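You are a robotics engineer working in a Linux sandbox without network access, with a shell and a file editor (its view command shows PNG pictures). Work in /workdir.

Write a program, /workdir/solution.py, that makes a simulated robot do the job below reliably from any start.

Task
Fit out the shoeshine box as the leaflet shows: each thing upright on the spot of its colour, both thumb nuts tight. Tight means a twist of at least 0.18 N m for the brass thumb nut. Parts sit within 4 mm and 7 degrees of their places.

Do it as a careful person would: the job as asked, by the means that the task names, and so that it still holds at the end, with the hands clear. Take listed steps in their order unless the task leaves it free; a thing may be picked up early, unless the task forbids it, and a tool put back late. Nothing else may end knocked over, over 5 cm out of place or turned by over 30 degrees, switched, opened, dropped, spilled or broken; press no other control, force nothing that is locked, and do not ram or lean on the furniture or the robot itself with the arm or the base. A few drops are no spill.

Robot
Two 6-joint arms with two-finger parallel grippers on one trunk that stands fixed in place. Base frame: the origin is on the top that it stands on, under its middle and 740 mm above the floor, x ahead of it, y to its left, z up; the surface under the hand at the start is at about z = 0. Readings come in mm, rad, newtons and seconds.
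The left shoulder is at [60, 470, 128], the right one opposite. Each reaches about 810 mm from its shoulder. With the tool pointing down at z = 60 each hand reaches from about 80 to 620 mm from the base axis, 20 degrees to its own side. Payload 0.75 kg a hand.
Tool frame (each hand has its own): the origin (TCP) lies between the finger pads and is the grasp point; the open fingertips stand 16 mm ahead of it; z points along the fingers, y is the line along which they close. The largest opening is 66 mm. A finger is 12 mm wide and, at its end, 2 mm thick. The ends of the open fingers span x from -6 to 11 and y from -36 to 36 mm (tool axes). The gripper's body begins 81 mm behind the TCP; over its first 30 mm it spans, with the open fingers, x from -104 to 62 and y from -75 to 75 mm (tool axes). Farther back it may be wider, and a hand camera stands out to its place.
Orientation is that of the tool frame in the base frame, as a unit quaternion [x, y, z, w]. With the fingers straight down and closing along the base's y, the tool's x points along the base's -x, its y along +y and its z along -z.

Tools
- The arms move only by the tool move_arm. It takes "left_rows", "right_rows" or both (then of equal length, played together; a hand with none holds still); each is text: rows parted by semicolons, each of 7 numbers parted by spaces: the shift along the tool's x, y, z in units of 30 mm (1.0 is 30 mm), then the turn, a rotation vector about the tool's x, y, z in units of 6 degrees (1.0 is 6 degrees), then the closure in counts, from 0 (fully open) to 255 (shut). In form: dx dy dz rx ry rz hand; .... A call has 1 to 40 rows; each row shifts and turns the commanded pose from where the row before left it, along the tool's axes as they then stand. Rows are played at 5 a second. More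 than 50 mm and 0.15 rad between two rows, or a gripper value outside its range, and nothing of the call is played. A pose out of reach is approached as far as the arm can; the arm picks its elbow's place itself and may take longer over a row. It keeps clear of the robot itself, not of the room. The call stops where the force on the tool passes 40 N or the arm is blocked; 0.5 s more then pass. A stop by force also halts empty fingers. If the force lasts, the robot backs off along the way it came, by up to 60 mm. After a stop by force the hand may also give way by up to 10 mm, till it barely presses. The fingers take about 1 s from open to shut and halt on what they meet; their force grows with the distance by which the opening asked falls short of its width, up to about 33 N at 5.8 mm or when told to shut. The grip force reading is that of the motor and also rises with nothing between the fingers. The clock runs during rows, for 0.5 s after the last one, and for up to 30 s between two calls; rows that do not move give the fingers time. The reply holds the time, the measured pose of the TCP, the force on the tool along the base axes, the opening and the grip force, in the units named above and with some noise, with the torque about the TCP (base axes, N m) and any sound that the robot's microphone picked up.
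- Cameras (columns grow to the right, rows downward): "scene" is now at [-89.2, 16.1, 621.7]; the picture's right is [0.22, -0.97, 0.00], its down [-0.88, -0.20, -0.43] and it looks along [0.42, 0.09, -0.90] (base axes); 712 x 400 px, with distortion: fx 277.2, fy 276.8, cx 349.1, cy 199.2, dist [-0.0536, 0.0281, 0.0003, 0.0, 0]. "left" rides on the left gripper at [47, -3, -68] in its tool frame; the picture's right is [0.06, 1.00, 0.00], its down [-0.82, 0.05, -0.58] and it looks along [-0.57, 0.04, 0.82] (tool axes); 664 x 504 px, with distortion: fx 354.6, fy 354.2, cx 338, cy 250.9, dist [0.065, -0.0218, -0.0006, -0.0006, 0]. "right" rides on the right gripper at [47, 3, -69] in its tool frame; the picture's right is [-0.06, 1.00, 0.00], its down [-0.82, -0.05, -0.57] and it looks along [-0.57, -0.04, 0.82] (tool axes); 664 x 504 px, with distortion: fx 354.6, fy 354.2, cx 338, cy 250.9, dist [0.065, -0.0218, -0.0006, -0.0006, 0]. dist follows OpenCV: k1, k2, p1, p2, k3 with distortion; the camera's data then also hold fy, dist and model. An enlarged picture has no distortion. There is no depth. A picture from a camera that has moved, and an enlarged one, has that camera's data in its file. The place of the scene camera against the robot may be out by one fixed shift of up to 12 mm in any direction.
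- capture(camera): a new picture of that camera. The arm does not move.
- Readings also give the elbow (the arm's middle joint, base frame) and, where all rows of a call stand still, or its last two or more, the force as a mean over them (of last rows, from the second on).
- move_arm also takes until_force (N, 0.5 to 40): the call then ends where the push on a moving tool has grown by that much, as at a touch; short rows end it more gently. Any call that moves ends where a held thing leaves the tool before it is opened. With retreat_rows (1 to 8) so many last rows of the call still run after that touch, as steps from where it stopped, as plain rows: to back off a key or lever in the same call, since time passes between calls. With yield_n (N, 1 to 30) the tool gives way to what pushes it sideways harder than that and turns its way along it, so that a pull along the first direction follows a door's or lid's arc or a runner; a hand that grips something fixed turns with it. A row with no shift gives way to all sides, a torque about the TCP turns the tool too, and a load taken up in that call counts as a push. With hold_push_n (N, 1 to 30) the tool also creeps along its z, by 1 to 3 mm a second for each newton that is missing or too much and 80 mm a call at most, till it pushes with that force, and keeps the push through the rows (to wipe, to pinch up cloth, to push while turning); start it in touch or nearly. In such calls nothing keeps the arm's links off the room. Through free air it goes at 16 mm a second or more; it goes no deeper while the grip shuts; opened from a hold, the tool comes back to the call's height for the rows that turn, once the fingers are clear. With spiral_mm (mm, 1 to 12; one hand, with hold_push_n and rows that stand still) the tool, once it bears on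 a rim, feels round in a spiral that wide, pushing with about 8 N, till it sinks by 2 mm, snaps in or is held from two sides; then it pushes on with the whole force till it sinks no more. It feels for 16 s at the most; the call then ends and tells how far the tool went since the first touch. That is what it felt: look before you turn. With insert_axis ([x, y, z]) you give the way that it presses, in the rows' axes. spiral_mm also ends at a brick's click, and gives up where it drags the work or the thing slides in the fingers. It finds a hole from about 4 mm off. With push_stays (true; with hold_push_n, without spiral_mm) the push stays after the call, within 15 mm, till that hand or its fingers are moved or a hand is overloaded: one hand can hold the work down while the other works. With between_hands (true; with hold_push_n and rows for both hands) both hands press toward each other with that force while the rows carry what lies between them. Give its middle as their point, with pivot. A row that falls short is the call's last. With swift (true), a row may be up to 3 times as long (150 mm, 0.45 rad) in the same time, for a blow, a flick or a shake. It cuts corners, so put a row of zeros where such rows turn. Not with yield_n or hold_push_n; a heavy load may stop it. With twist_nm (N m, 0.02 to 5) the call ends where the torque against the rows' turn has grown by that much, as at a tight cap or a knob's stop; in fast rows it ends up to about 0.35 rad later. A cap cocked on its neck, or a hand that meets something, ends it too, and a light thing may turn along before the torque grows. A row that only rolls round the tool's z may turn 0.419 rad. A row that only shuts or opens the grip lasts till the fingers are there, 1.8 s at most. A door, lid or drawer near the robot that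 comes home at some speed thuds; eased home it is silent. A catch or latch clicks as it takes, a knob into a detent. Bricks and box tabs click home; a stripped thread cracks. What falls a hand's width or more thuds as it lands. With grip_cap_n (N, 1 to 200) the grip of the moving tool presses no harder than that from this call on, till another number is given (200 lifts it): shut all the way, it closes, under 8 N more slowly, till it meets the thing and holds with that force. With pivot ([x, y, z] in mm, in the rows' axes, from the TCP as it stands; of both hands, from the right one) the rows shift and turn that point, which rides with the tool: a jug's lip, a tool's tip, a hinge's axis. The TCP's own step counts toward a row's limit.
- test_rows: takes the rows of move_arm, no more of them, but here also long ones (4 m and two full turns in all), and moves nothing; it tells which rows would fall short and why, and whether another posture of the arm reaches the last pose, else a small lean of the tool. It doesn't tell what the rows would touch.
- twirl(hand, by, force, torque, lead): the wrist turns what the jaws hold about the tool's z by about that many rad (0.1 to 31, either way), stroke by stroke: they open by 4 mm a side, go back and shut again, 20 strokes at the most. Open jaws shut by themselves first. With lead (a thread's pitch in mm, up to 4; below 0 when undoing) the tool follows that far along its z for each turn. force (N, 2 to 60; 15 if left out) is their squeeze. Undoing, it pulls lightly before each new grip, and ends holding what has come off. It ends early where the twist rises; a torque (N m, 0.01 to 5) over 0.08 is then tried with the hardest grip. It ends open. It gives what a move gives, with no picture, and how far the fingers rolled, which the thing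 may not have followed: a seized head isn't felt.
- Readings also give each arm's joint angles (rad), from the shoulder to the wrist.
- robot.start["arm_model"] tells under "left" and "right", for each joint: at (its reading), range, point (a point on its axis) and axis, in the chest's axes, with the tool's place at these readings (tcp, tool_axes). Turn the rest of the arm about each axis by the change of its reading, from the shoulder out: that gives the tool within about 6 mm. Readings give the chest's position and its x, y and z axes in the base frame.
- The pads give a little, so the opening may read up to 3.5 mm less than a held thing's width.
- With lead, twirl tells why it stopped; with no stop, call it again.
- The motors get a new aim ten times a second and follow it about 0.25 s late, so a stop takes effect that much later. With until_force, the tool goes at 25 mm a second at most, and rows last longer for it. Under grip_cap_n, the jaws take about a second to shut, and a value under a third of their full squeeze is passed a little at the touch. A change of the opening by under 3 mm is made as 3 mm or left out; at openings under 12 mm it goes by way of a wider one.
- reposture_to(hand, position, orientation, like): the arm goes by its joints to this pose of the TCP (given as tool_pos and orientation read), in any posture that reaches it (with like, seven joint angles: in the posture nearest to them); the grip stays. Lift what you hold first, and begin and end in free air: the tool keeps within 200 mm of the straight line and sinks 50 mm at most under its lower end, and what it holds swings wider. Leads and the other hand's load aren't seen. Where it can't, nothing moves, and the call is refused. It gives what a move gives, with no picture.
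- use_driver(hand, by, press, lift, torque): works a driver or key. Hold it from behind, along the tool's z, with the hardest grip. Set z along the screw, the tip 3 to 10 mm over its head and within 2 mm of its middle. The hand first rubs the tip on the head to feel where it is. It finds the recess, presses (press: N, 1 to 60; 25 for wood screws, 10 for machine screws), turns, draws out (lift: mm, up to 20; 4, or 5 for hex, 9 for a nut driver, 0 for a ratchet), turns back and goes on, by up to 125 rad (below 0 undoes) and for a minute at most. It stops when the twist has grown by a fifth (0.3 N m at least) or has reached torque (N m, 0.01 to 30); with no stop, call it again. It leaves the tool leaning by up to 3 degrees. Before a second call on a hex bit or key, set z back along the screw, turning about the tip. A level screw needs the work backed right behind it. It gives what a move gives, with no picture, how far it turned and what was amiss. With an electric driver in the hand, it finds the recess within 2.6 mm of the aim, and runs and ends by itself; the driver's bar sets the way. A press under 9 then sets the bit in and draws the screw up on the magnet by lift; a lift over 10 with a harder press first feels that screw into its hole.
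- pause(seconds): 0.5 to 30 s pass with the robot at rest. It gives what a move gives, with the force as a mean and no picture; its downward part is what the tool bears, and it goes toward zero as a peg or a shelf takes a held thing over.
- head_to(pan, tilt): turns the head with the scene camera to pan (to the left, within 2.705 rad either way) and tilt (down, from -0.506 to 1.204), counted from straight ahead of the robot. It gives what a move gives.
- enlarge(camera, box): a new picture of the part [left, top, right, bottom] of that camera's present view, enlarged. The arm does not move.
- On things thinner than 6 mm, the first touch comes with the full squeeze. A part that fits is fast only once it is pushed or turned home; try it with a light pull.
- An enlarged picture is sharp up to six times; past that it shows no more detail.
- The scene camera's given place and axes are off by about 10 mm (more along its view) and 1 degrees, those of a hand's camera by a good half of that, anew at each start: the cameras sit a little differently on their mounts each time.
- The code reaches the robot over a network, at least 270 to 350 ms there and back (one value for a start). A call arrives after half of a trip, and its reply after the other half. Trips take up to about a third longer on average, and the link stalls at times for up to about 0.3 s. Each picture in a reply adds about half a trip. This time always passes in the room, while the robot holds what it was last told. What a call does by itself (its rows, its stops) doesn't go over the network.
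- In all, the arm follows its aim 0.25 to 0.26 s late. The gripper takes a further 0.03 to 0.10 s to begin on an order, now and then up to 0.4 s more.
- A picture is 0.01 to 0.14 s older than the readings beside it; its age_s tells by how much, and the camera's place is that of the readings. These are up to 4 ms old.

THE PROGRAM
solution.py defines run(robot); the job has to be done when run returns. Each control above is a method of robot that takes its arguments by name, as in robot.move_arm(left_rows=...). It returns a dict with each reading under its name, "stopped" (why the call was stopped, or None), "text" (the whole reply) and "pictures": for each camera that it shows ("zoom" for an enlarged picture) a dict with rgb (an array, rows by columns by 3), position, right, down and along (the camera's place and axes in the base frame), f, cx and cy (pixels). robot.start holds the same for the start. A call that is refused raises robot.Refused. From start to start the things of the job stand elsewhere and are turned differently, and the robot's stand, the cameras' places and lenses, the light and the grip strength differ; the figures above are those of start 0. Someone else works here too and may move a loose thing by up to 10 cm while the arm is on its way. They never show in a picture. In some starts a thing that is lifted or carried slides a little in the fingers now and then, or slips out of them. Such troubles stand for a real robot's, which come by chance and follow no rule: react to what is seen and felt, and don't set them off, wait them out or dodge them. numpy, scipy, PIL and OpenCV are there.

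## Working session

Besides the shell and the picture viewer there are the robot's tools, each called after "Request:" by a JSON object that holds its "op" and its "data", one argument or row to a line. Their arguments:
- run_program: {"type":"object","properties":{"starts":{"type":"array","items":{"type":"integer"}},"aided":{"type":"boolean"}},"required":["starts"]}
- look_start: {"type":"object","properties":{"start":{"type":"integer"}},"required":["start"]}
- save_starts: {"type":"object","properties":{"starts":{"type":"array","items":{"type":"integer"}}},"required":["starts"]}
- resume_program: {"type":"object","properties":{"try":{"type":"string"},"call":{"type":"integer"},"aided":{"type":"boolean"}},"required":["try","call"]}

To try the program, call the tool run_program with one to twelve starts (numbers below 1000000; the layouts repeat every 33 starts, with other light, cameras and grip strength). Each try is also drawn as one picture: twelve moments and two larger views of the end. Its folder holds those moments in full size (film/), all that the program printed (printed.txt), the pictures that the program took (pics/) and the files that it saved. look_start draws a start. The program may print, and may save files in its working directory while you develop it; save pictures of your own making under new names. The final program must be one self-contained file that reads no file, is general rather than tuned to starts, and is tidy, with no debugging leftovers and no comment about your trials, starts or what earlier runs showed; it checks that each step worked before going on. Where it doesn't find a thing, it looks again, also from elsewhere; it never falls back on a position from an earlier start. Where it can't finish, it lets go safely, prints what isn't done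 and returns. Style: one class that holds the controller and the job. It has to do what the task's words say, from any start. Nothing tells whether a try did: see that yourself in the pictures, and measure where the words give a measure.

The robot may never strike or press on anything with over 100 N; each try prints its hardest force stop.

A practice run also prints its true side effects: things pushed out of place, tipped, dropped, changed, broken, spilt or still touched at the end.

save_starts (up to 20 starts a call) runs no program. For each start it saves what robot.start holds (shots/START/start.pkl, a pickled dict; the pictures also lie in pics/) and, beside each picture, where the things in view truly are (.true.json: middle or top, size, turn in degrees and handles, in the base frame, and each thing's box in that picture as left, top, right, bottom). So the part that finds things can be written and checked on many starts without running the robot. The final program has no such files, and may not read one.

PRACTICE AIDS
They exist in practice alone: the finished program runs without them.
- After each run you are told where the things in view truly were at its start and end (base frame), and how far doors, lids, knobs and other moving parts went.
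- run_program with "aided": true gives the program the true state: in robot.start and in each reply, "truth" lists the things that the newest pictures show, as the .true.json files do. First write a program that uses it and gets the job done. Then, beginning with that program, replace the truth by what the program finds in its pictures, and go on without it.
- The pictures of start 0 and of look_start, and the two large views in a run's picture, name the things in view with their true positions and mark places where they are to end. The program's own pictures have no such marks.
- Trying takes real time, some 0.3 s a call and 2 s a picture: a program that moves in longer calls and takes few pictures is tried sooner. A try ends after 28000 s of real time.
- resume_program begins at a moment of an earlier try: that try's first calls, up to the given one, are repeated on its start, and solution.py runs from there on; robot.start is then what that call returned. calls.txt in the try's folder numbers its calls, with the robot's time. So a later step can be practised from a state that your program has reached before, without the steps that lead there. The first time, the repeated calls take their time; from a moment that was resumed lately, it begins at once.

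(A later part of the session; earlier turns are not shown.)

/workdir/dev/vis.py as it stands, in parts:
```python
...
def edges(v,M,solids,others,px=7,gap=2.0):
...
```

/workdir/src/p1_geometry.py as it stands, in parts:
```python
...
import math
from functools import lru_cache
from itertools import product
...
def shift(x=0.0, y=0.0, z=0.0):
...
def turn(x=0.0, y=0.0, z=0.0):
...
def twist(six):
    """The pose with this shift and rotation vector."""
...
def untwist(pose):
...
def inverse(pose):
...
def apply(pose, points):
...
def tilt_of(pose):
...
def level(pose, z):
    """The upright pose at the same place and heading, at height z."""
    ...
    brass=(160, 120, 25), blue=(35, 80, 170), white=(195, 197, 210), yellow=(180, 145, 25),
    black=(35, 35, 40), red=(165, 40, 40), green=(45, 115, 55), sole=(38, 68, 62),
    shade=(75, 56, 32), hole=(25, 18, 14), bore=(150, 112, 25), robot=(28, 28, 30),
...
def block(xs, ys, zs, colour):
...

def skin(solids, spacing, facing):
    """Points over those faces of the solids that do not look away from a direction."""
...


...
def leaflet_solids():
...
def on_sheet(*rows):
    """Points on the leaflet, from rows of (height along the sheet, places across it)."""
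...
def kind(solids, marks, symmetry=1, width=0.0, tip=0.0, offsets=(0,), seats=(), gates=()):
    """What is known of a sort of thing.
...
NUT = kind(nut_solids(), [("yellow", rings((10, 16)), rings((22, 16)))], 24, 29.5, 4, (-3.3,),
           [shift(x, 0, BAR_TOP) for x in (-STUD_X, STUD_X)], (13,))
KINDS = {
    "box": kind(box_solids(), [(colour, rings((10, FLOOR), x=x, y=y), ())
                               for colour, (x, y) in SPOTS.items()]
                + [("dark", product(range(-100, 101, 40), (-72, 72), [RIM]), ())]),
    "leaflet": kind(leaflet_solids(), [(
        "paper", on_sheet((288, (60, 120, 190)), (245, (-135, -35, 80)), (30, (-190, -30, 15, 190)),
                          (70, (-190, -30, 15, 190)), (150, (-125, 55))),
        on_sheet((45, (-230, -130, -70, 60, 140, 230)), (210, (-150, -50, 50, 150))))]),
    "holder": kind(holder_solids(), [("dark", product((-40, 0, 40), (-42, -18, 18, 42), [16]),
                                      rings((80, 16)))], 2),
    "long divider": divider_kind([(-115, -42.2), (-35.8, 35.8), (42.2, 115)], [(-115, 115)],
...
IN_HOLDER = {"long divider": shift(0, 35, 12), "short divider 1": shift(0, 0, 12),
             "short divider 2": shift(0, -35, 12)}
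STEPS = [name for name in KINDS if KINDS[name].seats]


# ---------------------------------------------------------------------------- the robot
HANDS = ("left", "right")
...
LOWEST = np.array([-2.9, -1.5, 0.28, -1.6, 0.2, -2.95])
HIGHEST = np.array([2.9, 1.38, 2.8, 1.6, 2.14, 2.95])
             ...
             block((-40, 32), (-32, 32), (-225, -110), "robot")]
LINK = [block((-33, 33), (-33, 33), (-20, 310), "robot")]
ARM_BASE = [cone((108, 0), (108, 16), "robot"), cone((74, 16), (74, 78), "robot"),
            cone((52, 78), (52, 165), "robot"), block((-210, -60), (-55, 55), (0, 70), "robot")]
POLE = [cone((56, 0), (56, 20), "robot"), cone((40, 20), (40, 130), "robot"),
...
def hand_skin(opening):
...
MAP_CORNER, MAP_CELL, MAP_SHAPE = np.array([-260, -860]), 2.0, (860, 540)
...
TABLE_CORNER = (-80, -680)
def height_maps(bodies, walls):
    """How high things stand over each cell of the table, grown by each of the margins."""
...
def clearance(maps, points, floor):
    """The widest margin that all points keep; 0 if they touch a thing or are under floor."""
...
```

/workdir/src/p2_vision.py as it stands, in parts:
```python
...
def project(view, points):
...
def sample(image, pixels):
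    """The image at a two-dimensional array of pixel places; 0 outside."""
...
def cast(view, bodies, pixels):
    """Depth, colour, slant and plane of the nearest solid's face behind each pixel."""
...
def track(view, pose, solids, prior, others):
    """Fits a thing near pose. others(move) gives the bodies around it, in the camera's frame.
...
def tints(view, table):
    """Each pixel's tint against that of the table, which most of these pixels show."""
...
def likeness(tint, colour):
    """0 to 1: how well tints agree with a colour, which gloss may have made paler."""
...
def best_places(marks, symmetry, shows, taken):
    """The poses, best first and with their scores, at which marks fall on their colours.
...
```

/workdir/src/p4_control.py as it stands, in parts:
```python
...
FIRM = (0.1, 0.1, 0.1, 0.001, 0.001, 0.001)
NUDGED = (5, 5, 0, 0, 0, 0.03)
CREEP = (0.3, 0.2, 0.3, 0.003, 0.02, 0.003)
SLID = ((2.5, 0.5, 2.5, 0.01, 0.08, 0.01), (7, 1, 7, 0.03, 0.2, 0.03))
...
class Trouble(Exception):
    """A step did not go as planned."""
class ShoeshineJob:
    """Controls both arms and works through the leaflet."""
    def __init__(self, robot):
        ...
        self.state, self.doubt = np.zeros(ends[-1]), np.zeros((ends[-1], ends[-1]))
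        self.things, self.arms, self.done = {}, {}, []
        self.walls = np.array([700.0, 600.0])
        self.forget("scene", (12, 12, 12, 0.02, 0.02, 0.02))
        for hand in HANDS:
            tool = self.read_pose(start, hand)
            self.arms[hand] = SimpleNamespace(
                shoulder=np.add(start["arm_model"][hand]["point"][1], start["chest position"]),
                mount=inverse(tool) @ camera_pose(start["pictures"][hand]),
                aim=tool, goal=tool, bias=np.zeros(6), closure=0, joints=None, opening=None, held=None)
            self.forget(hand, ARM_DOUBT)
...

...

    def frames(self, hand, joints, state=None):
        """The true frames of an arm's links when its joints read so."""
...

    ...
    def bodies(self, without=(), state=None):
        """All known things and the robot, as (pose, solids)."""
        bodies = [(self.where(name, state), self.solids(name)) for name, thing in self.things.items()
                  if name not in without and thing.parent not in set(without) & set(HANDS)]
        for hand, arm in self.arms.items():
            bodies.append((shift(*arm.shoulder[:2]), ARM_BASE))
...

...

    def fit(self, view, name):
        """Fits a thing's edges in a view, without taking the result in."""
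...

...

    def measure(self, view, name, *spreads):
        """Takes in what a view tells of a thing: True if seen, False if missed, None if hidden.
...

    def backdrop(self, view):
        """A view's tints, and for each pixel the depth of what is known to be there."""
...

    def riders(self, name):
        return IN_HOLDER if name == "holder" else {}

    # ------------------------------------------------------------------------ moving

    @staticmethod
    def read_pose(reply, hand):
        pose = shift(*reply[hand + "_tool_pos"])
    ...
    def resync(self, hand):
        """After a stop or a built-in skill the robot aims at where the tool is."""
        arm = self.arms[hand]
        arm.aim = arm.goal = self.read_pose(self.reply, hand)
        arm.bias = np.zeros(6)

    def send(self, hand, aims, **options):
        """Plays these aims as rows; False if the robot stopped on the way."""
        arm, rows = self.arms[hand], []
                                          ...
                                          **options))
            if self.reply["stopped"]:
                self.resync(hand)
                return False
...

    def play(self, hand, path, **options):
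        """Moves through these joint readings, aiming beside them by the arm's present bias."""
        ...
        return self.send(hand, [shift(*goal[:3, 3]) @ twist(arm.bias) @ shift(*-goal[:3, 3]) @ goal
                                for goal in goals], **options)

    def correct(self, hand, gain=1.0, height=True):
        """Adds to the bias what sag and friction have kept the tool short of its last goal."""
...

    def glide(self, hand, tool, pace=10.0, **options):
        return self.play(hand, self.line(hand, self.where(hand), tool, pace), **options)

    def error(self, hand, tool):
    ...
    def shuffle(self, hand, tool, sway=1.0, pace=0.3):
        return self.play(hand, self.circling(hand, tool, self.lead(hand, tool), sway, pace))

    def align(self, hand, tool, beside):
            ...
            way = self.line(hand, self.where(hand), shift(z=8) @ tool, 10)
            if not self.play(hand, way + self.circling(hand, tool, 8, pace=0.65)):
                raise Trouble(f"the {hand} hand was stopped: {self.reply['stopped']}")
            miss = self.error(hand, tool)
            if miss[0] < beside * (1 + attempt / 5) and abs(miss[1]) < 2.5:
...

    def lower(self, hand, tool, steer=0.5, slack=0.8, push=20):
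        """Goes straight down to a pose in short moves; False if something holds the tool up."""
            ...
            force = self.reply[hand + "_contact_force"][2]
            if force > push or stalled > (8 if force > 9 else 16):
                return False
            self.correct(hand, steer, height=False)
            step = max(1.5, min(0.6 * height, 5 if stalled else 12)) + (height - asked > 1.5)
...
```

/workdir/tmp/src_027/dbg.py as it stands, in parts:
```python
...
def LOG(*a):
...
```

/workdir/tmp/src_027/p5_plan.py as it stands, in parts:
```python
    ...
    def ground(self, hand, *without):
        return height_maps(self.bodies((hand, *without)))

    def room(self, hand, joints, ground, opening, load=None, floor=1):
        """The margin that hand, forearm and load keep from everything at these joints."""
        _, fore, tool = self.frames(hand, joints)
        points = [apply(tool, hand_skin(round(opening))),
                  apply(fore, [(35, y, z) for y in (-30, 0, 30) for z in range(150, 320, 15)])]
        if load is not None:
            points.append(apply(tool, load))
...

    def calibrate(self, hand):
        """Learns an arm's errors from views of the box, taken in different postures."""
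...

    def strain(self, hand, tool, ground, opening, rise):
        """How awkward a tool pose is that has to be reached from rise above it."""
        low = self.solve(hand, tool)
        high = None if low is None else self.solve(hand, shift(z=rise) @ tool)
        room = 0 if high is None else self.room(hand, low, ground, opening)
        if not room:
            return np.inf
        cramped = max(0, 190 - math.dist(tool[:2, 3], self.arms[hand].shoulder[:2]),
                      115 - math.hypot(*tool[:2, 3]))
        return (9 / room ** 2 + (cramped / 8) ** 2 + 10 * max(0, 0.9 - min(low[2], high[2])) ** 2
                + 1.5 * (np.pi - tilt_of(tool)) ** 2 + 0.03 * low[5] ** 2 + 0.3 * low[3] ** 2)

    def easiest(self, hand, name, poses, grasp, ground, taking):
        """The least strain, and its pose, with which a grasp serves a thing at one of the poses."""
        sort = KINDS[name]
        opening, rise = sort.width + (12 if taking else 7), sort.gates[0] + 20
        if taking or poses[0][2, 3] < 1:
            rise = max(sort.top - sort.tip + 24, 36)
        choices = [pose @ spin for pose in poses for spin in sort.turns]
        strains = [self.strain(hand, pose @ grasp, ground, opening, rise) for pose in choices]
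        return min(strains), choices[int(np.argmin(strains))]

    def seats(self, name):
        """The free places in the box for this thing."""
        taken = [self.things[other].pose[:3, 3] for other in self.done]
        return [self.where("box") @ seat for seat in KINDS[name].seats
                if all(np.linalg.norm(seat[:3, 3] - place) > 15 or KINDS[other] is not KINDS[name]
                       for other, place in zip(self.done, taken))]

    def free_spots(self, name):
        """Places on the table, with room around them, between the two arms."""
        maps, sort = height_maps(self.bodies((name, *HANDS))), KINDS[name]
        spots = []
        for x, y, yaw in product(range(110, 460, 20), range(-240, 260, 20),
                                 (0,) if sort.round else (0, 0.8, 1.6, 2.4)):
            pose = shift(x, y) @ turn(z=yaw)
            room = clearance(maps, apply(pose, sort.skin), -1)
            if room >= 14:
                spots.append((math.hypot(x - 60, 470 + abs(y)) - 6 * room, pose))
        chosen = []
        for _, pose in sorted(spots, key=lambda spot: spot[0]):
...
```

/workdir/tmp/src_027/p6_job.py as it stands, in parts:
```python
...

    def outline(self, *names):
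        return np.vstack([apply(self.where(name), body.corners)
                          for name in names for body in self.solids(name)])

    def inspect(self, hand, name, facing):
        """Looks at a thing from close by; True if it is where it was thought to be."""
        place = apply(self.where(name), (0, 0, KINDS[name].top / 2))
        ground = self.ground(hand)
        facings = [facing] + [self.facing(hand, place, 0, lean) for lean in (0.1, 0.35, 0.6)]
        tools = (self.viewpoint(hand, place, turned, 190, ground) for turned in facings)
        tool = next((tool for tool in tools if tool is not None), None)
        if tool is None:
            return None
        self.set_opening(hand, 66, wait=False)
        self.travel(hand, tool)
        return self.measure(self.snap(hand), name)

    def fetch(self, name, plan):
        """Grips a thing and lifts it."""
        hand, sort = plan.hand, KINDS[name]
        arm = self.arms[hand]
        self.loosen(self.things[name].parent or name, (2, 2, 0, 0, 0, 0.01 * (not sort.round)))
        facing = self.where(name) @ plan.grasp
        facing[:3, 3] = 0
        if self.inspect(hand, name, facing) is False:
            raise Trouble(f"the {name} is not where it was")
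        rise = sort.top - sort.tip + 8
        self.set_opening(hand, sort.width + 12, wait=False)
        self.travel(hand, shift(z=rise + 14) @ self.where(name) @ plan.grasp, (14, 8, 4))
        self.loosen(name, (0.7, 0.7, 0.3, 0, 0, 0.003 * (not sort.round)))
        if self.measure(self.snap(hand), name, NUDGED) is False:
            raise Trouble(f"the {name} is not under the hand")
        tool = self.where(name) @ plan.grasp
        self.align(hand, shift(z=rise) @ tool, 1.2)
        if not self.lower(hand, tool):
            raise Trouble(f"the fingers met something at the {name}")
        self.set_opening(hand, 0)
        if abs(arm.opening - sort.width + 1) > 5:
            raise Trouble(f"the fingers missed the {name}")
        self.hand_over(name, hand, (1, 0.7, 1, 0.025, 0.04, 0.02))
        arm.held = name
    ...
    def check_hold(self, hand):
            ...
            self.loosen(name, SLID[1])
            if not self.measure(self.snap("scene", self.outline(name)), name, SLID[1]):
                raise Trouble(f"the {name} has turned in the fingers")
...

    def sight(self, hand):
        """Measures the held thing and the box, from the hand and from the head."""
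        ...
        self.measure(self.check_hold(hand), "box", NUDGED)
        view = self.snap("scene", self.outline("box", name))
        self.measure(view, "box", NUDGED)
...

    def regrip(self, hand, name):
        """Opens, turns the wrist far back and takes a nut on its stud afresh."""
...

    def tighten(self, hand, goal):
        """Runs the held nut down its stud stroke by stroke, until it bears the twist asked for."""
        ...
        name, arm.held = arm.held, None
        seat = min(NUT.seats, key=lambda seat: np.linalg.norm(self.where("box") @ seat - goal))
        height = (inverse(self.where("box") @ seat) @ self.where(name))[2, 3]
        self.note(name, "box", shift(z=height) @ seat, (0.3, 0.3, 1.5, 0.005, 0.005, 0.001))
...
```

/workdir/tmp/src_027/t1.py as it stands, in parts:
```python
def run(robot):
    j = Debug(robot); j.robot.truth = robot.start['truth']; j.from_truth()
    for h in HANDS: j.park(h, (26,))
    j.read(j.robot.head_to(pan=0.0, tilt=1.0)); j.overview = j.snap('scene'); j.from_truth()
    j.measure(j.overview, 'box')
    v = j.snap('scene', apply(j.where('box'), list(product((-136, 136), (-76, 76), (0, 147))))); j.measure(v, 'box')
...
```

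View /workdir/tmp/a.png

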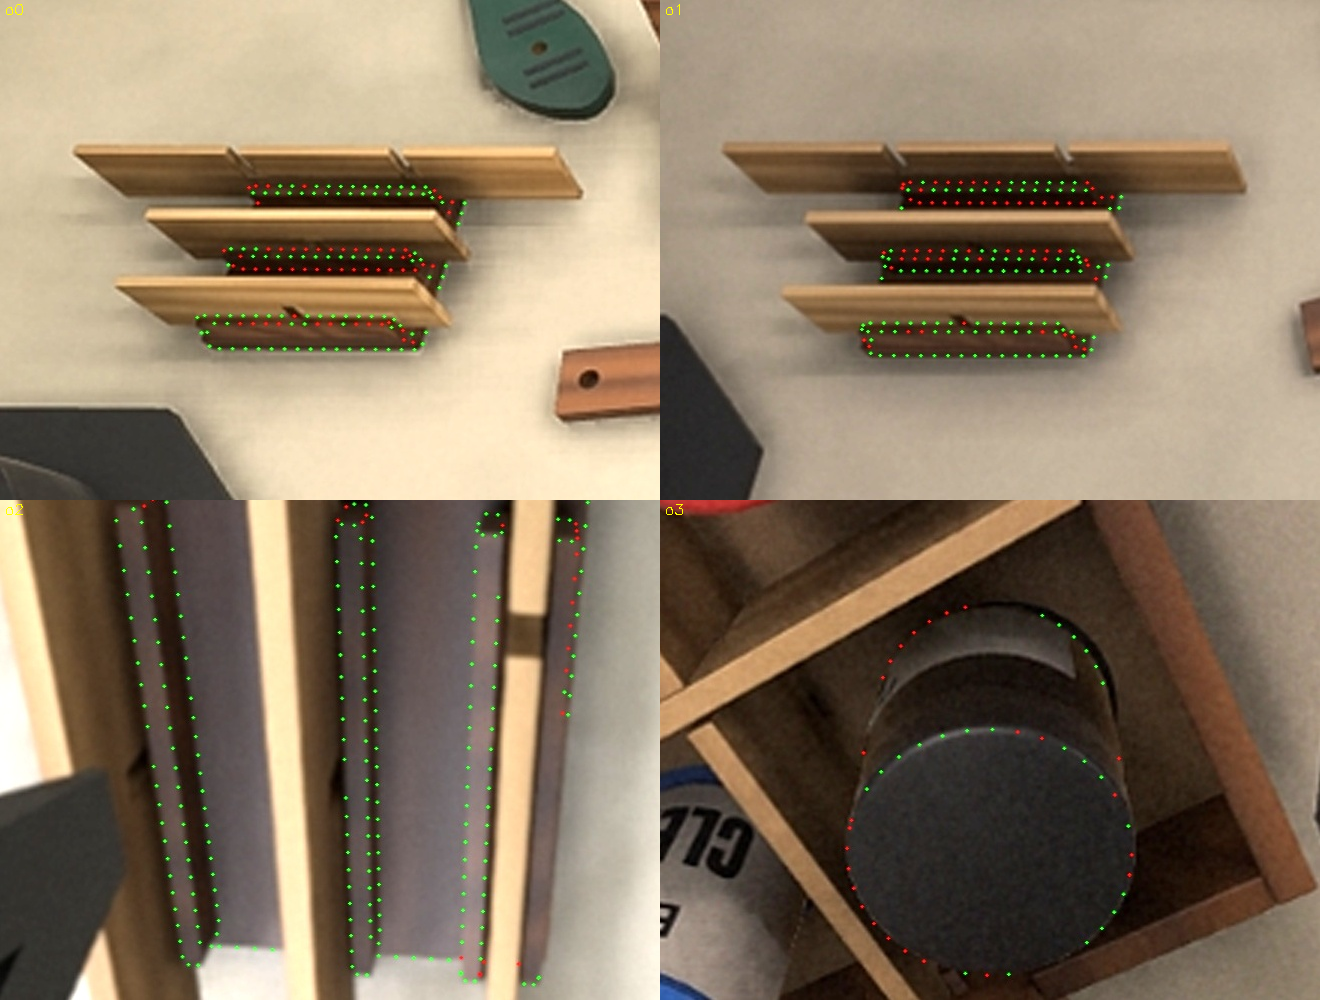

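```bash
cd /workdir; python - <<'E'
p='src/p1_geometry.py'; s=open(p).read()
s=s.replace("black=(35, 35, 40), red","black=(70, 70, 77), red")
s=s.replace('''def skin(solids, spacing''','''def moved(body, pose):
    """A body with straight edges, at another pose."""
    return SimpleNamespace(**dict(
        vars(body), corners=apply(pose, body.corners), planes=body.planes @ inverse(pose),
        faces=body.faces @ pose[:3, :3].T, middle=apply(pose, body.middle),
        lines=[apply(pose, line) for line in body.lines]))


def skin(solids, spacing''')
a=s.index('    "leaflet": kind('); b=s.index('    "holder": kind(')
s=s[:a]+'''    "leaflet": kind(leaflet_solids(), [(
        "paper", on_sheet((292, (60, 120, 200)), (245, (-135, -35, 80)), (150, (-125, 55)),
                          *[(up, (-201, -25, 15, 201)) for up in (14, 45, 75)]),
        on_sheet((45, (-220, -130, -70, 60, 140, 220)), (210, (-220, -150, -50, 50, 150, 220)),
                 (-10, (-190, 0, 190)), (314, (-190, 0, 190))))]),
'''+s[b:]
s=s.replace('''STEPS = [name for name in KINDS if KINDS[name].seats]''','''STEPS = [name for name in KINDS if KINDS[name].seats]
PLAINEST_FIRST = ("box", "leaflet", "holder", "bar", "footrest", "blue bottle", "green jar",
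                  "red jar", "black jar", "brush", "white bottle", "nut 1", "nut 2")''')
s=s.replace('''LINK = [block((-33, 33), (-33, 33), (-20, 310), "robot")]''','''LINK = [block((-33, 33), (-33, 33), (-20, 310), "robot")]
UPPER_ARM_BACK = [(-85, y, 300) for y in (-25, 25)]
FOREARM_UNDERSIDE = [(35, y, z) for y in (-30, 0, 30) for z in range(150, 320, 15)]''')
open(p,'w').write(s)

p='src/p4_control.py'; s=open(p).read()
s=s.replace('''        self.things, self.arms, self.done = {}, {}, []
        self.walls = np.array([700.0, 600.0])
        self.forget("scene", (12, 12, 12, 0.02, 0.02, 0.02))
''','''        self.things, self.arms, self.done = {}, {}, []
        self.missing, self.failures = set(PLAINEST_FIRST), Counter()
        self.walls, self.overview = np.array([700.0, 590.0]), None
        self.forget("scene", (10, 10, 14, 0.015, 0.015, 0.015))
        for name in PLAINEST_FIRST:
            self.note(name, None, np.eye(4), FIRM)
        for name, seat in IN_HOLDER.items():
            self.note(name, "holder", seat, IN_SLOT)
''')
s=s.replace('''aim=tool, goal=tool, bias=np.zeros(6), closure=0, joints=None, opening=None, held=None)''','''aim=tool, goal=tool, bias=np.zeros(6), closure=0, in_step=True,
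                joints=None, opening=None, held=None)''')
s=s.replace('''NUDGED = (5''','''IN_SLOT = (1, 0.5, 0.1, 0.01, 0.002, 0.006)
NUDGED = (5''')
s=s.replace('''        bodies = [(self.where(name, state), self.solids(name)) for name, thing in self.things.items()
                  if name not in without and thing.parent not in set(without) & set(HANDS)]
''','''        gone = self.missing | set(without) & set(HANDS)
        bodies = [(self.where(name, state), self.solids(name)) for name, thing in self.things.items()
                  if name not in without and not gone & {name, thing.parent}]
''')
s=s.replace('''    def frames(self, hand, joints''','''    def riders(self, name):
        """The things that stand in the holder or the box, with their poses there."""
        return {other: thing.pose @ twist(self.state[self.slot[other]])
                for other, thing in self.things.items()
                if thing.parent == name and other not in self.missing}

    def frames(self, hand, joints''')
a=s.index('    def fit(self'); b=s.index('    def measure(')
s=s[:a]+'''    def seen(self, view, name):
        """A thing's pose before a camera, and how that changes with each number of the state."""
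        pose = inverse(self.eye(view)) @ self.where(name)
        chain = {"jitter", view.camera, name, self.things[name].parent} - {None}
        slope = np.zeros((6, len(self.state)))
        for index in np.concatenate([self.slot[link] for link in chain]):
            state = self.state.copy()
            state[index] += 1e-5
            slope[:, index] = untwist(inverse(self.eye(view, state) @ pose)
                                      @ self.where(name, state)) / 1e-5
        return pose, slope

    def fit(self, view, name):
        """Fits a thing's edges in a view, without taking the result in."""
        def others(move):
            state = self.state + gain @ move
            back = inverse(self.eye(view, state))
            return [(back @ pose, solids) for pose, solids in self.bodies([name, *riders], state)]

        riders = self.riders(name) if name == "holder" else {}
        solids = self.solids(name) + [moved(body, pose) for rider, pose in riders.items()
                                      for body in self.solids(rider)]
        pose, slope = self.seen(view, name)
        prior = slope @ self.doubt @ slope.T
        gain = self.doubt @ slope.T @ np.linalg.inv(prior)
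        fit = track(view, pose, solids, prior, others)
        if fit:
            fit.change, fit.gained = gain @ fit.move, gain @ (prior - fit.covariance) @ gain.T
            fit.merit = fit.share - 0.1 * max(0, fit.surprise - 3.5)
        return fit

'''+s[b:]
a=s.index('    def backdrop(self'); b=s.index('    # ------------------------------------------------------------------------ moving')
s=s[:a]+'''    def outline(self, *names):
        return np.vstack([apply(self.where(name), body.corners)
                          for name in names for body in self.solids(name)])

    def zoom(self, *names):
        return self.snap("scene", self.outline(*names))

    # ------------------------------------------------------------------------ finding

    def backdrop(self, view):
        """A view's tints, and for each pixel the depth of what is known to be there."""
        back = inverse(self.eye(view))
        bodies = [(back @ pose, solids) for pose, solids in self.bodies()]
        size = view.rgb.shape[1::-1]
        coarse = np.indices(np.add(size, 2) // 3).T * 3 + 1
        depth = cast(view, bodies, coarse.reshape(-1, 2))[0].reshape(coarse.shape[:2])
        depth = depth.astype(np.float32).repeat(3, 0).repeat(3, 1)[:size[1], :size[0]] * view.valid
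        table = list(product(range(0, 700, 12), range(-540, 580, 12), [0]))
        table = project(view, apply(back, table))
        return tints(view, table[sample(depth, table[None])[0] > 9e5]), depth

    def find_walls(self, view):
        """Sees where the table meets the bluer walls ahead and to the left."""
        tint, back = self.backdrop(view)[0], inverse(self.eye(view))
        for axis, out, along in ((0, range(660, 820, 4), [*range(-540, -380, 10), *range(330, 560, 10)]),
                                 (1, range(570, 780, 4), range(250, 520, 10))):
            points = np.zeros((len(out), len(along), 3))
            points[..., axis], points[..., 1 - axis] = np.meshgrid(out, along, indexing="ij")
            blue = np.median(sample(tint, project(view, apply(back, points))) @ (-1, 1, 0), axis=1)
            if (blue > 0.055).any():
                self.walls[axis] = out[np.argmax(blue > 0.055)] - 4

    def candidates(self, view, name):
        """The free places on the table at which a view shows the colours of a missing thing."""
        tint, depth = self.backdrop(view)
        back = inverse(self.eye(view))
        taken = height_maps(self.bodies(HANDS), self.walls + 30)[0][::2, ::2] > 3
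        grid = MAP_CORNER + 2 * MAP_CELL * np.indices(taken.shape[::-1]).T
        taken |= (grid < TABLE_CORNER).any(2)

        @lru_cache(maxsize=None)
        def shows(colour, z):
            seen = apply(back, np.dstack([grid, np.full(taken.shape, z)]))
            pixels = project(view, seen)
            behind = sample(depth, pixels)
            trust = (behind > seen[..., 2] - 5) * (seen[..., 2] > 20) * np.where(behind > 9e5, 1, 0.5)
            return 0.25 + trust * (likeness(sample(tint, pixels), colour) - 0.25)

        riders = self.riders(name)
        marks = [(colour, apply(pose, inside), apply(pose, np.reshape(outside, (-1, 3))))
                 for member, pose in {name: np.eye(4), **riders}.items()
                 for colour, inside, outside in KINDS[member].marks]
        return best_places(marks, 1 if riders else len(KINDS[name].turns), shows, taken)

    def suppose(self, view, name, pose):
        """Notes a thing near a pose: known across the camera's ray, and so only as well as that."""
        rough = not KINDS[name].round
        self.missing.discard(name)
        self.note(name, None, pose, (300, 300, 0.1, 0.002, 0.002, 0.001 + 0.04 * rough))
        seen, slope = self.seen(view, name)
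        across = np.c_[np.eye(2), -seen[:2, 3] / seen[2, 3]] @ seen[:3, :3] @ slope[:3]
        link = across @ self.doubt
        self.doubt = self.doubt - link.T @ np.linalg.solve(
            link @ across.T + (3.5 + 1.5 * rough) ** 2 * np.eye(2), link)

    def find(self, view, name):
        """Searches a view for a missing thing: by its colours first, then by its edges."""
        state, doubt, best = self.state, self.doubt, None
        places = self.candidates(view, name)
        for score, pose in places:
            if best and score < places[0][0] - 0.15:
                break
            self.state, self.doubt = state.copy(), doubt.copy()
            self.suppose(view, name, pose)
            close = self.zoom(name) if view.camera == "scene" else view
            fit = self.fit(close, name)
            if fit and fit.merit > max(0.6, 1.25 - score) and (not best or fit.merit + score > best[0]):
                best = fit.merit + score, pose, close
        self.state, self.doubt = state, doubt
        self.missing.add(name)
        if best:
            self.suppose(view, name, best[1])
            self.measure(best[2], name)

    def look_for_missing(self, view):
        for _ in range(2):
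            count = len(self.missing)
            for name in sorted(self.missing, key=[*PLAINEST_FIRST, *IN_HOLDER].index):
                self.find(view, name)
            if len(self.missing) == count:
                break

    def take_stock(self):
        """Checks from the head that all on the table still stands there, and finds what doesn't."""
        view = self.overview = self.snap("scene")
        for name in PLAINEST_FIRST:
            if name not in self.missing and self.things[name].parent is None:
                fit = self.fit(view, name)
                if fit and fit.merit < 0.6 and self.measure(self.zoom(name), name, NUDGED) is False:
                    self.missing.add(name)
        self.look_for_missing(view)

'''+s[b:]
s=s.replace('''        """After a stop or a built-in skill the robot aims at where the tool is."""
        arm = self.arms[hand]
        arm.aim = arm.goal = self.read_pose(self.reply, hand)
        arm.bias = np.zeros(6)
''','''        """After a stop, or a row that fell short, the robot aims at about where the tool is."""
        arm = self.arms[hand]
        arm.aim = arm.goal = self.read_pose(self.reply, hand)
        arm.bias, arm.in_step = np.zeros(6), False

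    def fall_in(self, hand):
        """Tells the robot its aim outright, since rows only add to whatever aim it has."""
        arm = self.arms[hand]
        with suppress(self.robot.Refused):
            self.read(self.robot.reposture_to(
                hand=hand, position=arm.aim[:3, 3].tolist(), like=self.reply[hand + "_joint angles"],
                orientation=Rotation.from_matrix(arm.aim[:3, :3]).as_quat().tolist()))
            arm.in_step = not self.reply["stopped"]
''')
s=s.replace('''            if self.reply["stopped"]:
                self.resync(hand)''','''            if self.reply["stopped"] or "out of reach" in self.reply["text"]:
                self.resync(hand)''')
s=s.replace('''            if not self.play(hand, way + self.circling(hand, tool, 8, pace=0.65)):
                raise Trouble(f"the {hand} hand was stopped: {self.reply['stopped']}")
''','''            self.go(hand, way + self.circling(hand, tool, 8, pace=0.65))
''')
s=s.replace('''    def correct(self, hand''','''    def go(self, hand, path):
        if not self.play(hand, path):
            raise Trouble(f"the {hand} hand fell short: {self.reply['stopped'] or 'out of reach'}")

    def correct(self, hand''')
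s=s.replace('''    def glide(self, hand, tool, pace=10.0, **options):
        return self.play(hand, self.line(hand, self.where(hand), tool, pace), **options)
''','''    def glide(self, hand, tool, pace=10.0):
        self.go(hand, self.line(hand, self.where(hand), tool, pace))
''')
s=s.replace('''        return self.play(hand, self.circling(hand, tool, self.lead(hand, tool), sway, pace))''','''        self.go(hand, self.circling(hand, tool, self.lead(hand, tool), sway, pace))''')
s=s.replace('''    def play(self, hand, path, **options):''','''    def play(self, hand, path):''').replace('''                                for goal in goals], **options)''','''                                for goal in goals])''')
s=s.replace('''    def lower(self, hand, tool, steer=0.5, slack=0.8, push=20):''','''    def lower(self, hand, tool, steer=0.5, slack=0.8):''').replace('''            if force > push or stalled > (8 if force > 9 else 16):
                return False
''','''            if force > 20 or stalled > (3 if height < 1.8 else 8 if force > 9 else 16):
                return height < 1.8
''')
open(p,'w').write(s)
p='src/p1_geometry.py'; s=open(p).read()
s=s.replace('''from functools import''','''from collections import Counter
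from contextlib import suppress
from functools import''')
open(p,'w').write(s)

p='src/p5_plan.py'; s=open(p).read()
s=s.replace("return height_maps(self.bodies((hand, *without)))","return height_maps(self.bodies((hand, *without)), self.walls)")
s=s.replace('''        """The margin that hand, forearm and load keep from everything at these joints."""
        _, fore, tool = self.frames(hand, joints)
        points = [apply(tool, hand_skin(round(opening))),
                  apply(fore, [(35, y, z) for y in (-30, 0, 30) for z in range(150, 320, 15)])]
''','''        """The margin that arm, hand and load keep from everything at these joints."""
        upper, fore, tool = self.frames(hand, joints)
        points = [apply(upper, UPPER_ARM_BACK), apply(fore, FOREARM_UNDERSIDE),
                  apply(tool, hand_skin(round(opening)))]
''')
s=s.replace('''        arm.bias = np.zeros(6)
        if not self.play(hand, path):
            raise Trouble(f"the {hand} hand was stopped: {self.reply['stopped']}")
''','''        if not arm.in_step:
            self.fall_in(hand)
        arm.bias = np.zeros(6)
        self.go(hand, path)
''')
a=s.index('    def calibrate(self'); 
s=s[:a]+'''    def strain(self, hand, tool, ground, opening, rise):
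        """How awkward a tool pose is that has to be reached from rise above it."""
        low = self.solve(hand, tool)
        high = None if low is None else self.solve(hand, shift(z=rise) @ tool)
        room = 0 if high is None else self.room(hand, low, ground, opening)
        if not room or not self.room(hand, high, ground, opening):
            return np.inf
        cramped = max(0, 190 - math.dist(tool[:2, 3], self.arms[hand].shoulder[:2]),
                      115 - math.hypot(*tool[:2, 3]))
        play = min(np.min([low, high] - LOWEST), np.min(HIGHEST - [low, high]))
        return (9 / room ** 2 + (cramped / 8) ** 2 + 0.015 / play ** 2
                + 10 * max(0, 0.9 - min(low[2], high[2])) ** 2
                + 1.5 * (np.pi - tilt_of(tool)) ** 2 + 0.03 * low[5] ** 2 + 0.3 * low[3] ** 2)

    def easiest(self, hand, name, pose, grasp, ground, seating):
        """The least strain with which a grasp serves a thing at a pose, and its turn for that."""
        sort = KINDS[name]
        opening = sort.width + (7 if seating else 12)
        rise = sort.gates[0] + 20 if seating else max(sort.top - sort.tip + 24, 36)
        strains = [self.strain(hand, pose @ spin @ grasp, ground, opening, rise) for spin in sort.turns]
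        return min(strains), sort.turns[int(np.argmin(strains))]

    def vacant(self, name, parent, seats):
        """Those of these seats in the box or the holder that no thing of this sort has taken."""
        taken = [pose[:3, 3] for other, pose in self.riders(parent).items()
                 if other != name and (parent == "holder" or KINDS[other] is KINDS[name])]
        return [(parent, seat) for seat in seats
                if all(np.linalg.norm(seat[:3, 3] - place) > 15 for place in taken)]

    def home(self, name):
        """The thing's seat: the left hand, which brings the short dividers, works from the right."""
        def leftward(place):
            return (self.where("box") @ place[1])[1, 3]

        seats = self.vacant(name, "box", KINDS[name].seats)
        return (max if KINDS[name] is NUT else min)(seats, key=leftward)

    def stops(self, name):
        """Where a thing may be set down in between: a slot, or table room that both arms reach."""
        sort = KINDS[name]
        if name in IN_HOLDER:
            return (self.vacant(name, "holder", IN_HOLDER.values())
                    + self.vacant(name, "box", sort.seats))
        maps, spots = height_maps(self.bodies((name, *HANDS)), self.walls), []
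        for x, y, yaw in product(range(110, 480, 20), range(-300, 320, 20),
                                 (0,) if sort.round else (0, 0.8, 1.6, 2.4)):
            pose = shift(x, y) @ turn(z=yaw)
            room = clearance(maps, apply(pose, sort.skin), -1)
            if room >= 14:
                spots.append((math.hypot(x - 60, 470 + abs(y)) - 6 * room, pose))
        chosen = []
        for _, pose in sorted(spots, key=lambda spot: spot[0]):
            if all(np.linalg.norm(pose[:2, 3] - other[:2, 3]) > 50 for other in chosen):
                chosen.append(pose)
        return [(None, pose) for pose in chosen[:6]]

    def plan(self, name):
        """Chooses hand, grasp and place for a thing: its seat, or a stop on the way there."""
        sort, home = KINDS[name], self.home(name)
        ground = height_maps(self.bodies((name, *HANDS)), self.walls)
        ways = list(product(HANDS, range(len(sort.grasps))))
        upright = np.array([np.pi - tilt_of(sort.grasps[k]) for _, k in ways]) * 30 * (sort is NUT)
        extra = np.array([(sort.grasps[k][0, 3] / 90) ** 2 * (not sort.round)
                          + 1.5 * self.failures[name, hand, k] for hand, k in ways])

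        def survey(pose, seating):
            found = [self.easiest(hand, name, pose, sort.grasps[k], ground, seating) for hand, k in ways]
            return np.array([strain for strain, _ in found]), [spin for _, spin in found]

        takes, spins = survey(self.where(name), False)
        puts = survey(self.where("box") @ home[1], True)[0] + upright
        costs, place = takes + puts + extra, home
        for stop in self.stops(name) if costs.min() > 2.5 else ():
            there = survey(self.where(stop[0]) @ stop[1], stop[0] == "box")[0]
            detour = takes + there + extra + (there + puts + extra).min() + 1
            if detour.min() < costs.min():
                costs, place = detour, stop
        if costs.min() == np.inf:
            raise Trouble(f"no hand can bring the {name} to its place")
        hand, k = ways[costs.argmin()]
        return SimpleNamespace(hand=hand, way=(name, hand, k), place=place, direct=place is home,
                               cost=costs.min(), grasp=spins[costs.argmin()] @ sort.grasps[k])

'''
open(p,'w').write(s)

p='src/p6_job.py'; s=open(p).read()
a=s.index('    def outline('); b=s.index('    def fetch(')
s=s[:a]+'''    def inspect(self, hand, name, spreads=(), facing=None):
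        """Looks at a thing from close by, if need be from several sides; gives what measure gives."""
        place = apply(self.where(name), (0, 0, KINDS[name].top / 2))
        ground, looks = self.ground(hand), []
        facings = [self.facing(hand, place, yaw, lean)
                   for yaw, lean in ((0, 0.1), (0, 0.35), (0.9, 0.3), (-0.9, 0.3), (0, 0.6))]
        for turned in facings if facing is None else [facing] + facings:
            tool = self.viewpoint(hand, place, turned, 190, ground)
            if tool is not None:
                self.set_opening(hand, 66, wait=False)
                self.travel(hand, tool)
                looks.append(self.measure(self.snap(hand), name, *spreads))
                if looks[-1] or len(looks) > 1:
                    break
        return True if True in looks else False if False in looks else None

    def lose(self, name):
        """Notes that a thing, or the holder that it stood in, has to be looked for."""
        parent = self.things[name].parent
        self.missing.add(parent if parent == "holder" else name)
        raise Trouble(f"the {name} is not where it was")

'''+s[b:]
s=s.replace('''        if self.inspect(hand, name, facing) is False:
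            raise Trouble(f"the {name} is not where it was")
''','''        if self.inspect(hand, name, [NUDGED], facing) is False:
            self.lose(name)
''').replace('''            raise Trouble(f"the {name} is not under the hand")''','''            self.lose(name)''')
s=s.replace('self.snap("scene", self.outline(name))','self.zoom(name)').replace('self.snap("scene", self.outline("box", name))','self.zoom(parent or "box", name)')
a=s.index('    def sight('); b=s.index('    def regrip(')
s=s[:a]+'''    def sight(self, hand, parent):
        """Measures the held thing and what it is to go into, from the hand and from the head."""
        name = self.arms[hand].held
        view = self.check_hold(hand)
        if parent is None:
            return
        self.loosen(parent, (0.4, 0.4, 0, 0, 0, 0.002))
        near = self.measure(view, parent, NUDGED)
        view = self.zoom(parent, name)
        if not self.measure(view, parent, NUDGED) and not near:
            self.missing.add(parent)
            raise Trouble(f"the {parent} is not where it was")
        if not KINDS[name].round:
            self.measure(view, name, SLID[0])

    def best_turn(self, hand, parent, seat):
        """The strain of setting the held thing down at a seat, and the seat as turned for that."""
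        name = self.arms[hand].held
        grasp = shift(z=4) @ inverse(self.where(name)) @ self.where(hand)
        strain, spin = self.easiest(hand, name, self.where(parent) @ seat, grasp, self.ground(hand),
                                    parent == "box")
        return strain, seat @ spin

    def put(self, hand, parent, seat):
        """Sets the held thing down: in the box, in the holder or on the table."""
        name = self.arms[hand].held
        sort = KINDS[name]
        gates = sort.gates if parent == "box" else (14,)
        strain, seat = self.best_turn(hand, parent, seat)
        if strain == np.inf:
            raise Trouble(f"the {name} cannot be set down as it is held")

        def target(height, yaw=0.0):
            return (shift(z=height) @ self.where(parent) @ seat @ turn(z=yaw)
                    @ inverse(self.where(name)) @ self.where(hand))

        def height():
            under = sort.skin[sort.skin[:, 2] < 0.1]
            return apply(inverse(self.where(parent) @ seat) @ self.where(name), under)[:, 2].max()

        swing = 0.45 * (name == "long divider" and parent == "box")
        hovers = [target(gates[0] + extra, swing) for extra in (35, 28, 20)]
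        self.travel(hand, next((tool for tool in hovers if self.solve(hand, tool) is not None), hovers[0]))
        self.sight(hand, parent)
        if parent is None or sort.round and sort is not NUT:
            self.align(hand, target(gates[0] + 6), 2)
            self.lower(hand, target(12), slack=2)
            self.sight(hand, parent)
            self.align(hand, target(4), 1 if parent else 3)
            self.lower(hand, target(0), 0, 0.3)
            return
        self.align(hand, target(gates[0] + 7 + 20 * swing, 0.55 * swing), 0.8)
        if swing:
            self.glide(hand, target(gates[0] + 7), 5)
        for attempt in range(5):
            self.sight(hand, parent)
            for gate in gates:
                self.shuffle(hand, target(gate - 6), 1 + 0.15 * attempt)
                self.sight(hand, parent)
                if height() > gate - 2:
                    break
            else:
                if sort is not NUT:
                    self.shuffle(hand, target(2), 0.7, 1)
                    self.lower(hand, target(0), 0, 0.3)
                return
            self.glide(hand, shift(z=gates[0] + 14 - height()) @ self.where(hand), 5)
            self.sight(hand, parent)
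            self.align(hand, target(gates[0] + 7), 0.8)
        raise Trouble(f"the {name} does not go in")

    def release(self, hand, parent):
        arm = self.arms[hand]
        name, arm.held = arm.held, None
        sort = KINDS[name]
        self.hand_over(name, parent, (1.5, 1.5, 1.5, 0.02, 0.02, 0.01))
        if parent is None:
            self.note(name, None, level(self.where(name), 0), (2, 2, 0.1, 0.002, 0.002, 0.02))
        self.set_opening(hand, sort.width + 8)
        self.play(hand, self.raised(hand, arm.joints, sort.top - sort.tip + 20)[1:])

'''+s[b:]
s=s.replace('''    def tighten(self, hand, goal):''','''    def tighten(self, hand, seat):''').replace('''        seat = min(NUT.seats, key=lambda seat: np.linalg.norm(self.where("box") @ seat - goal))
''','')
import re
s=re.sub(r"\n +LOG\('  twist'.*","",s)
s+='''
    # ------------------------------------------------------------------------ the leaflet's steps

    def tour(self, hand, stations):
        """Takes a hand's camera to (place, yaw, lean) one by one, and looks for what is missing."""
        ground, seen = self.ground(hand), 0
        for place, yaw, lean in stations:
            tool = self.viewpoint(hand, place, self.facing(hand, place, yaw, lean), 330, ground, 26)
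            if tool is not None:
                self.travel(hand, tool, (40, 26))
                view = self.snap(hand)
                self.measure(view, hand + " fingers")
                seen += "box" not in self.missing and bool(self.measure(view, "box"))
                self.look_for_missing(view)
        return seen

    def search_table(self):
        """Looks over the whole table with the hands' cameras until nothing is missing."""
        for hand, side in (("right", -1), ("left", 1)):
            for x, y in ((230, 200), (450, 60), (480, 400), (230, 520), (90, 150)):
                if self.missing:
                    self.tour(hand, [((x, side * y, 30), 0, 0.2)])
            self.park(hand)

    def survey(self):
        """Finds the room and all things, and learns each arm's errors from views of the box."""
        for hand in HANDS:
            self.park(hand)
        self.read(self.robot.head_to(pan=0.0, tilt=1.0))
        self.take_stock()
        self.find_walls(self.overview)
        if "box" in self.missing:
            self.search_table()
        if "box" in self.missing:
            raise Trouble("the box is not to be found")
        place = apply(self.where("box"), (0, 0, 30))
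        for hand in HANDS[::-1]:
            postures = ((0, 0.3), (0.9, 0.1), (0.3, -0.15), (-0.9, 0.1), (-0.4, 0.5), (0.4, 0.5))
            if self.tour(hand, [(place, yaw, lean) for yaw, lean in postures]) < 2:
                raise Trouble(f"the {hand} hand does not get the box into view")
            self.park(hand)
        self.search_table()

    def is_seated(self, name, seat):
        sort = KINDS[name]
        misses = [inverse(seat @ spin) @ self.in_box(name) for spin in sort.turns]
        return any(np.linalg.norm(apply(miss, (0, 0, sort.top / 2)) - (0, 0, sort.top / 2)) < 3.2
                   and np.linalg.norm(untwist(miss)[3:5 if sort.round else 6]) < 0.09 for miss in misses)

    def carry(self, name, plan):
        """Brings a thing to its seat or to a stop; True if it is then seen to sit in its seat."""
        hand, (parent, seat) = plan.hand, plan.place
        self.park(HANDS[hand == "left"])
        self.fetch(name, plan)
        self.put(hand, parent, seat)
        if KINDS[name] is NUT and plan.direct:
            self.tighten(hand, seat)
        else:
            self.release(hand, parent)
        if self.inspect(hand, name, [(4, 4, 2, 0.04, 0.04, 0.02)]) is False:
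            self.lose(name)
        return plan.direct and self.is_seated(name, seat)

    def recover(self):
        """After trouble: sets down what a hand still holds and takes both hands out of the way."""
        for hand, arm in self.arms.items():
            if arm.held and arm.opening < KINDS[arm.held].width - 4.5:
                self.note(arm.held, None, np.eye(4), FIRM)
                self.missing.add(arm.held)
                arm.held = None
            if arm.held:
                self.play(hand, self.raised(hand, arm.joints, 40)[1:])
                self.take_stock()
                stop = min(self.stops(arm.held), key=lambda stop: self.best_turn(hand, *stop)[0])
                self.put(hand, *stop)
                self.release(hand, stop[0])
            elif arm.closure:
                self.set_opening(hand, min(66, arm.opening + 6))
                self.play(hand, self.raised(hand, arm.joints, 60)[1:])
        for hand in HANDS:
            self.park(hand)

    def fit_next(self, sort):
        """Brings one thing of this sort into its seat, in as many attempts as that takes."""
        troubled = False
        for _ in range(8):
            plan = None
            try:
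                if troubled:
                    self.recover()
                self.take_stock()
                names = [name for name in STEPS if KINDS[name] is sort and name not in self.done]
                if self.missing & {"box", *names, *(self.things[name].parent for name in names)}:
                    self.recover()
                    self.search_table()
                plans = [self.plan(name) for name in names
                         if not self.missing & {"box", name, self.things[name].parent}]
                if not plans:
                    raise Trouble(f"the {names[0]} is not to be found")
                plan, troubled = min(plans, key=lambda plan: plan.cost), False
                if self.carry(plan.way[0], plan):
                    self.done.append(plan.way[0])
                    return
            except Trouble as trouble:
                print(trouble)
                troubled = True
                if plan:
                    self.failures[plan.way] += 1
        raise Trouble("too many attempts have failed")

    def run(self):
        try:
            self.survey()
            for name in STEPS:
                self.fit_next(KINDS[name])
            print("The box is fitted out.")
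        except Trouble as trouble:
            print(f"Stopped, as {trouble}. Not done:",
                  ", ".join(name for name in STEPS if name not in self.done))
        with suppress(Trouble):
            self.recover()
'''
open(p,'w').write(s)
open('src/p9_run.py','w').write('''

def run(robot):
    ShoeshineJob(robot).run()
''')
E
grep -n "self.play(hand\|self.send(hand" src/p[456]*.py | cut -c1-150
```

```text
src/p4_control.py:362:        return self.send(hand, [shift(*goal[:3, 3]) @ twist(arm.bias) @ shift(*-goal[:3, 3]) @ goal
src/p4_control.py:366:        if not self.play(hand, path):
src/p4_control.py:445:            if not self.play(hand, self.line(hand, start, shift(z=asked) @ tool, 4)):
src/p4_control.py:455:        return self.send(hand, [arm.aim @ turn(z=angle * (k + 1) / count) for k in range(count)],
src/p4_control.py:462:            self.send(hand, [arm.aim] * 2)
src/p6_job.py:147:        self.play(hand, self.raised(hand, arm.joints, sort.top - sort.tip + 20)[1:])
src/p6_job.py:165:        self.play(hand, [self.reach(hand, shift(z=-1.5) @ tool)])
src/p6_job.py:187:        self.play(hand, self.raised(hand, arm.joints, 35)[1:])
src/p6_job.py:264:                self.play(hand, self.raised(hand, arm.joints, 40)[1:])
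src/p6_job.py:271:                self.play(hand, self.raised(hand, arm.joints, 60)[1:])
```

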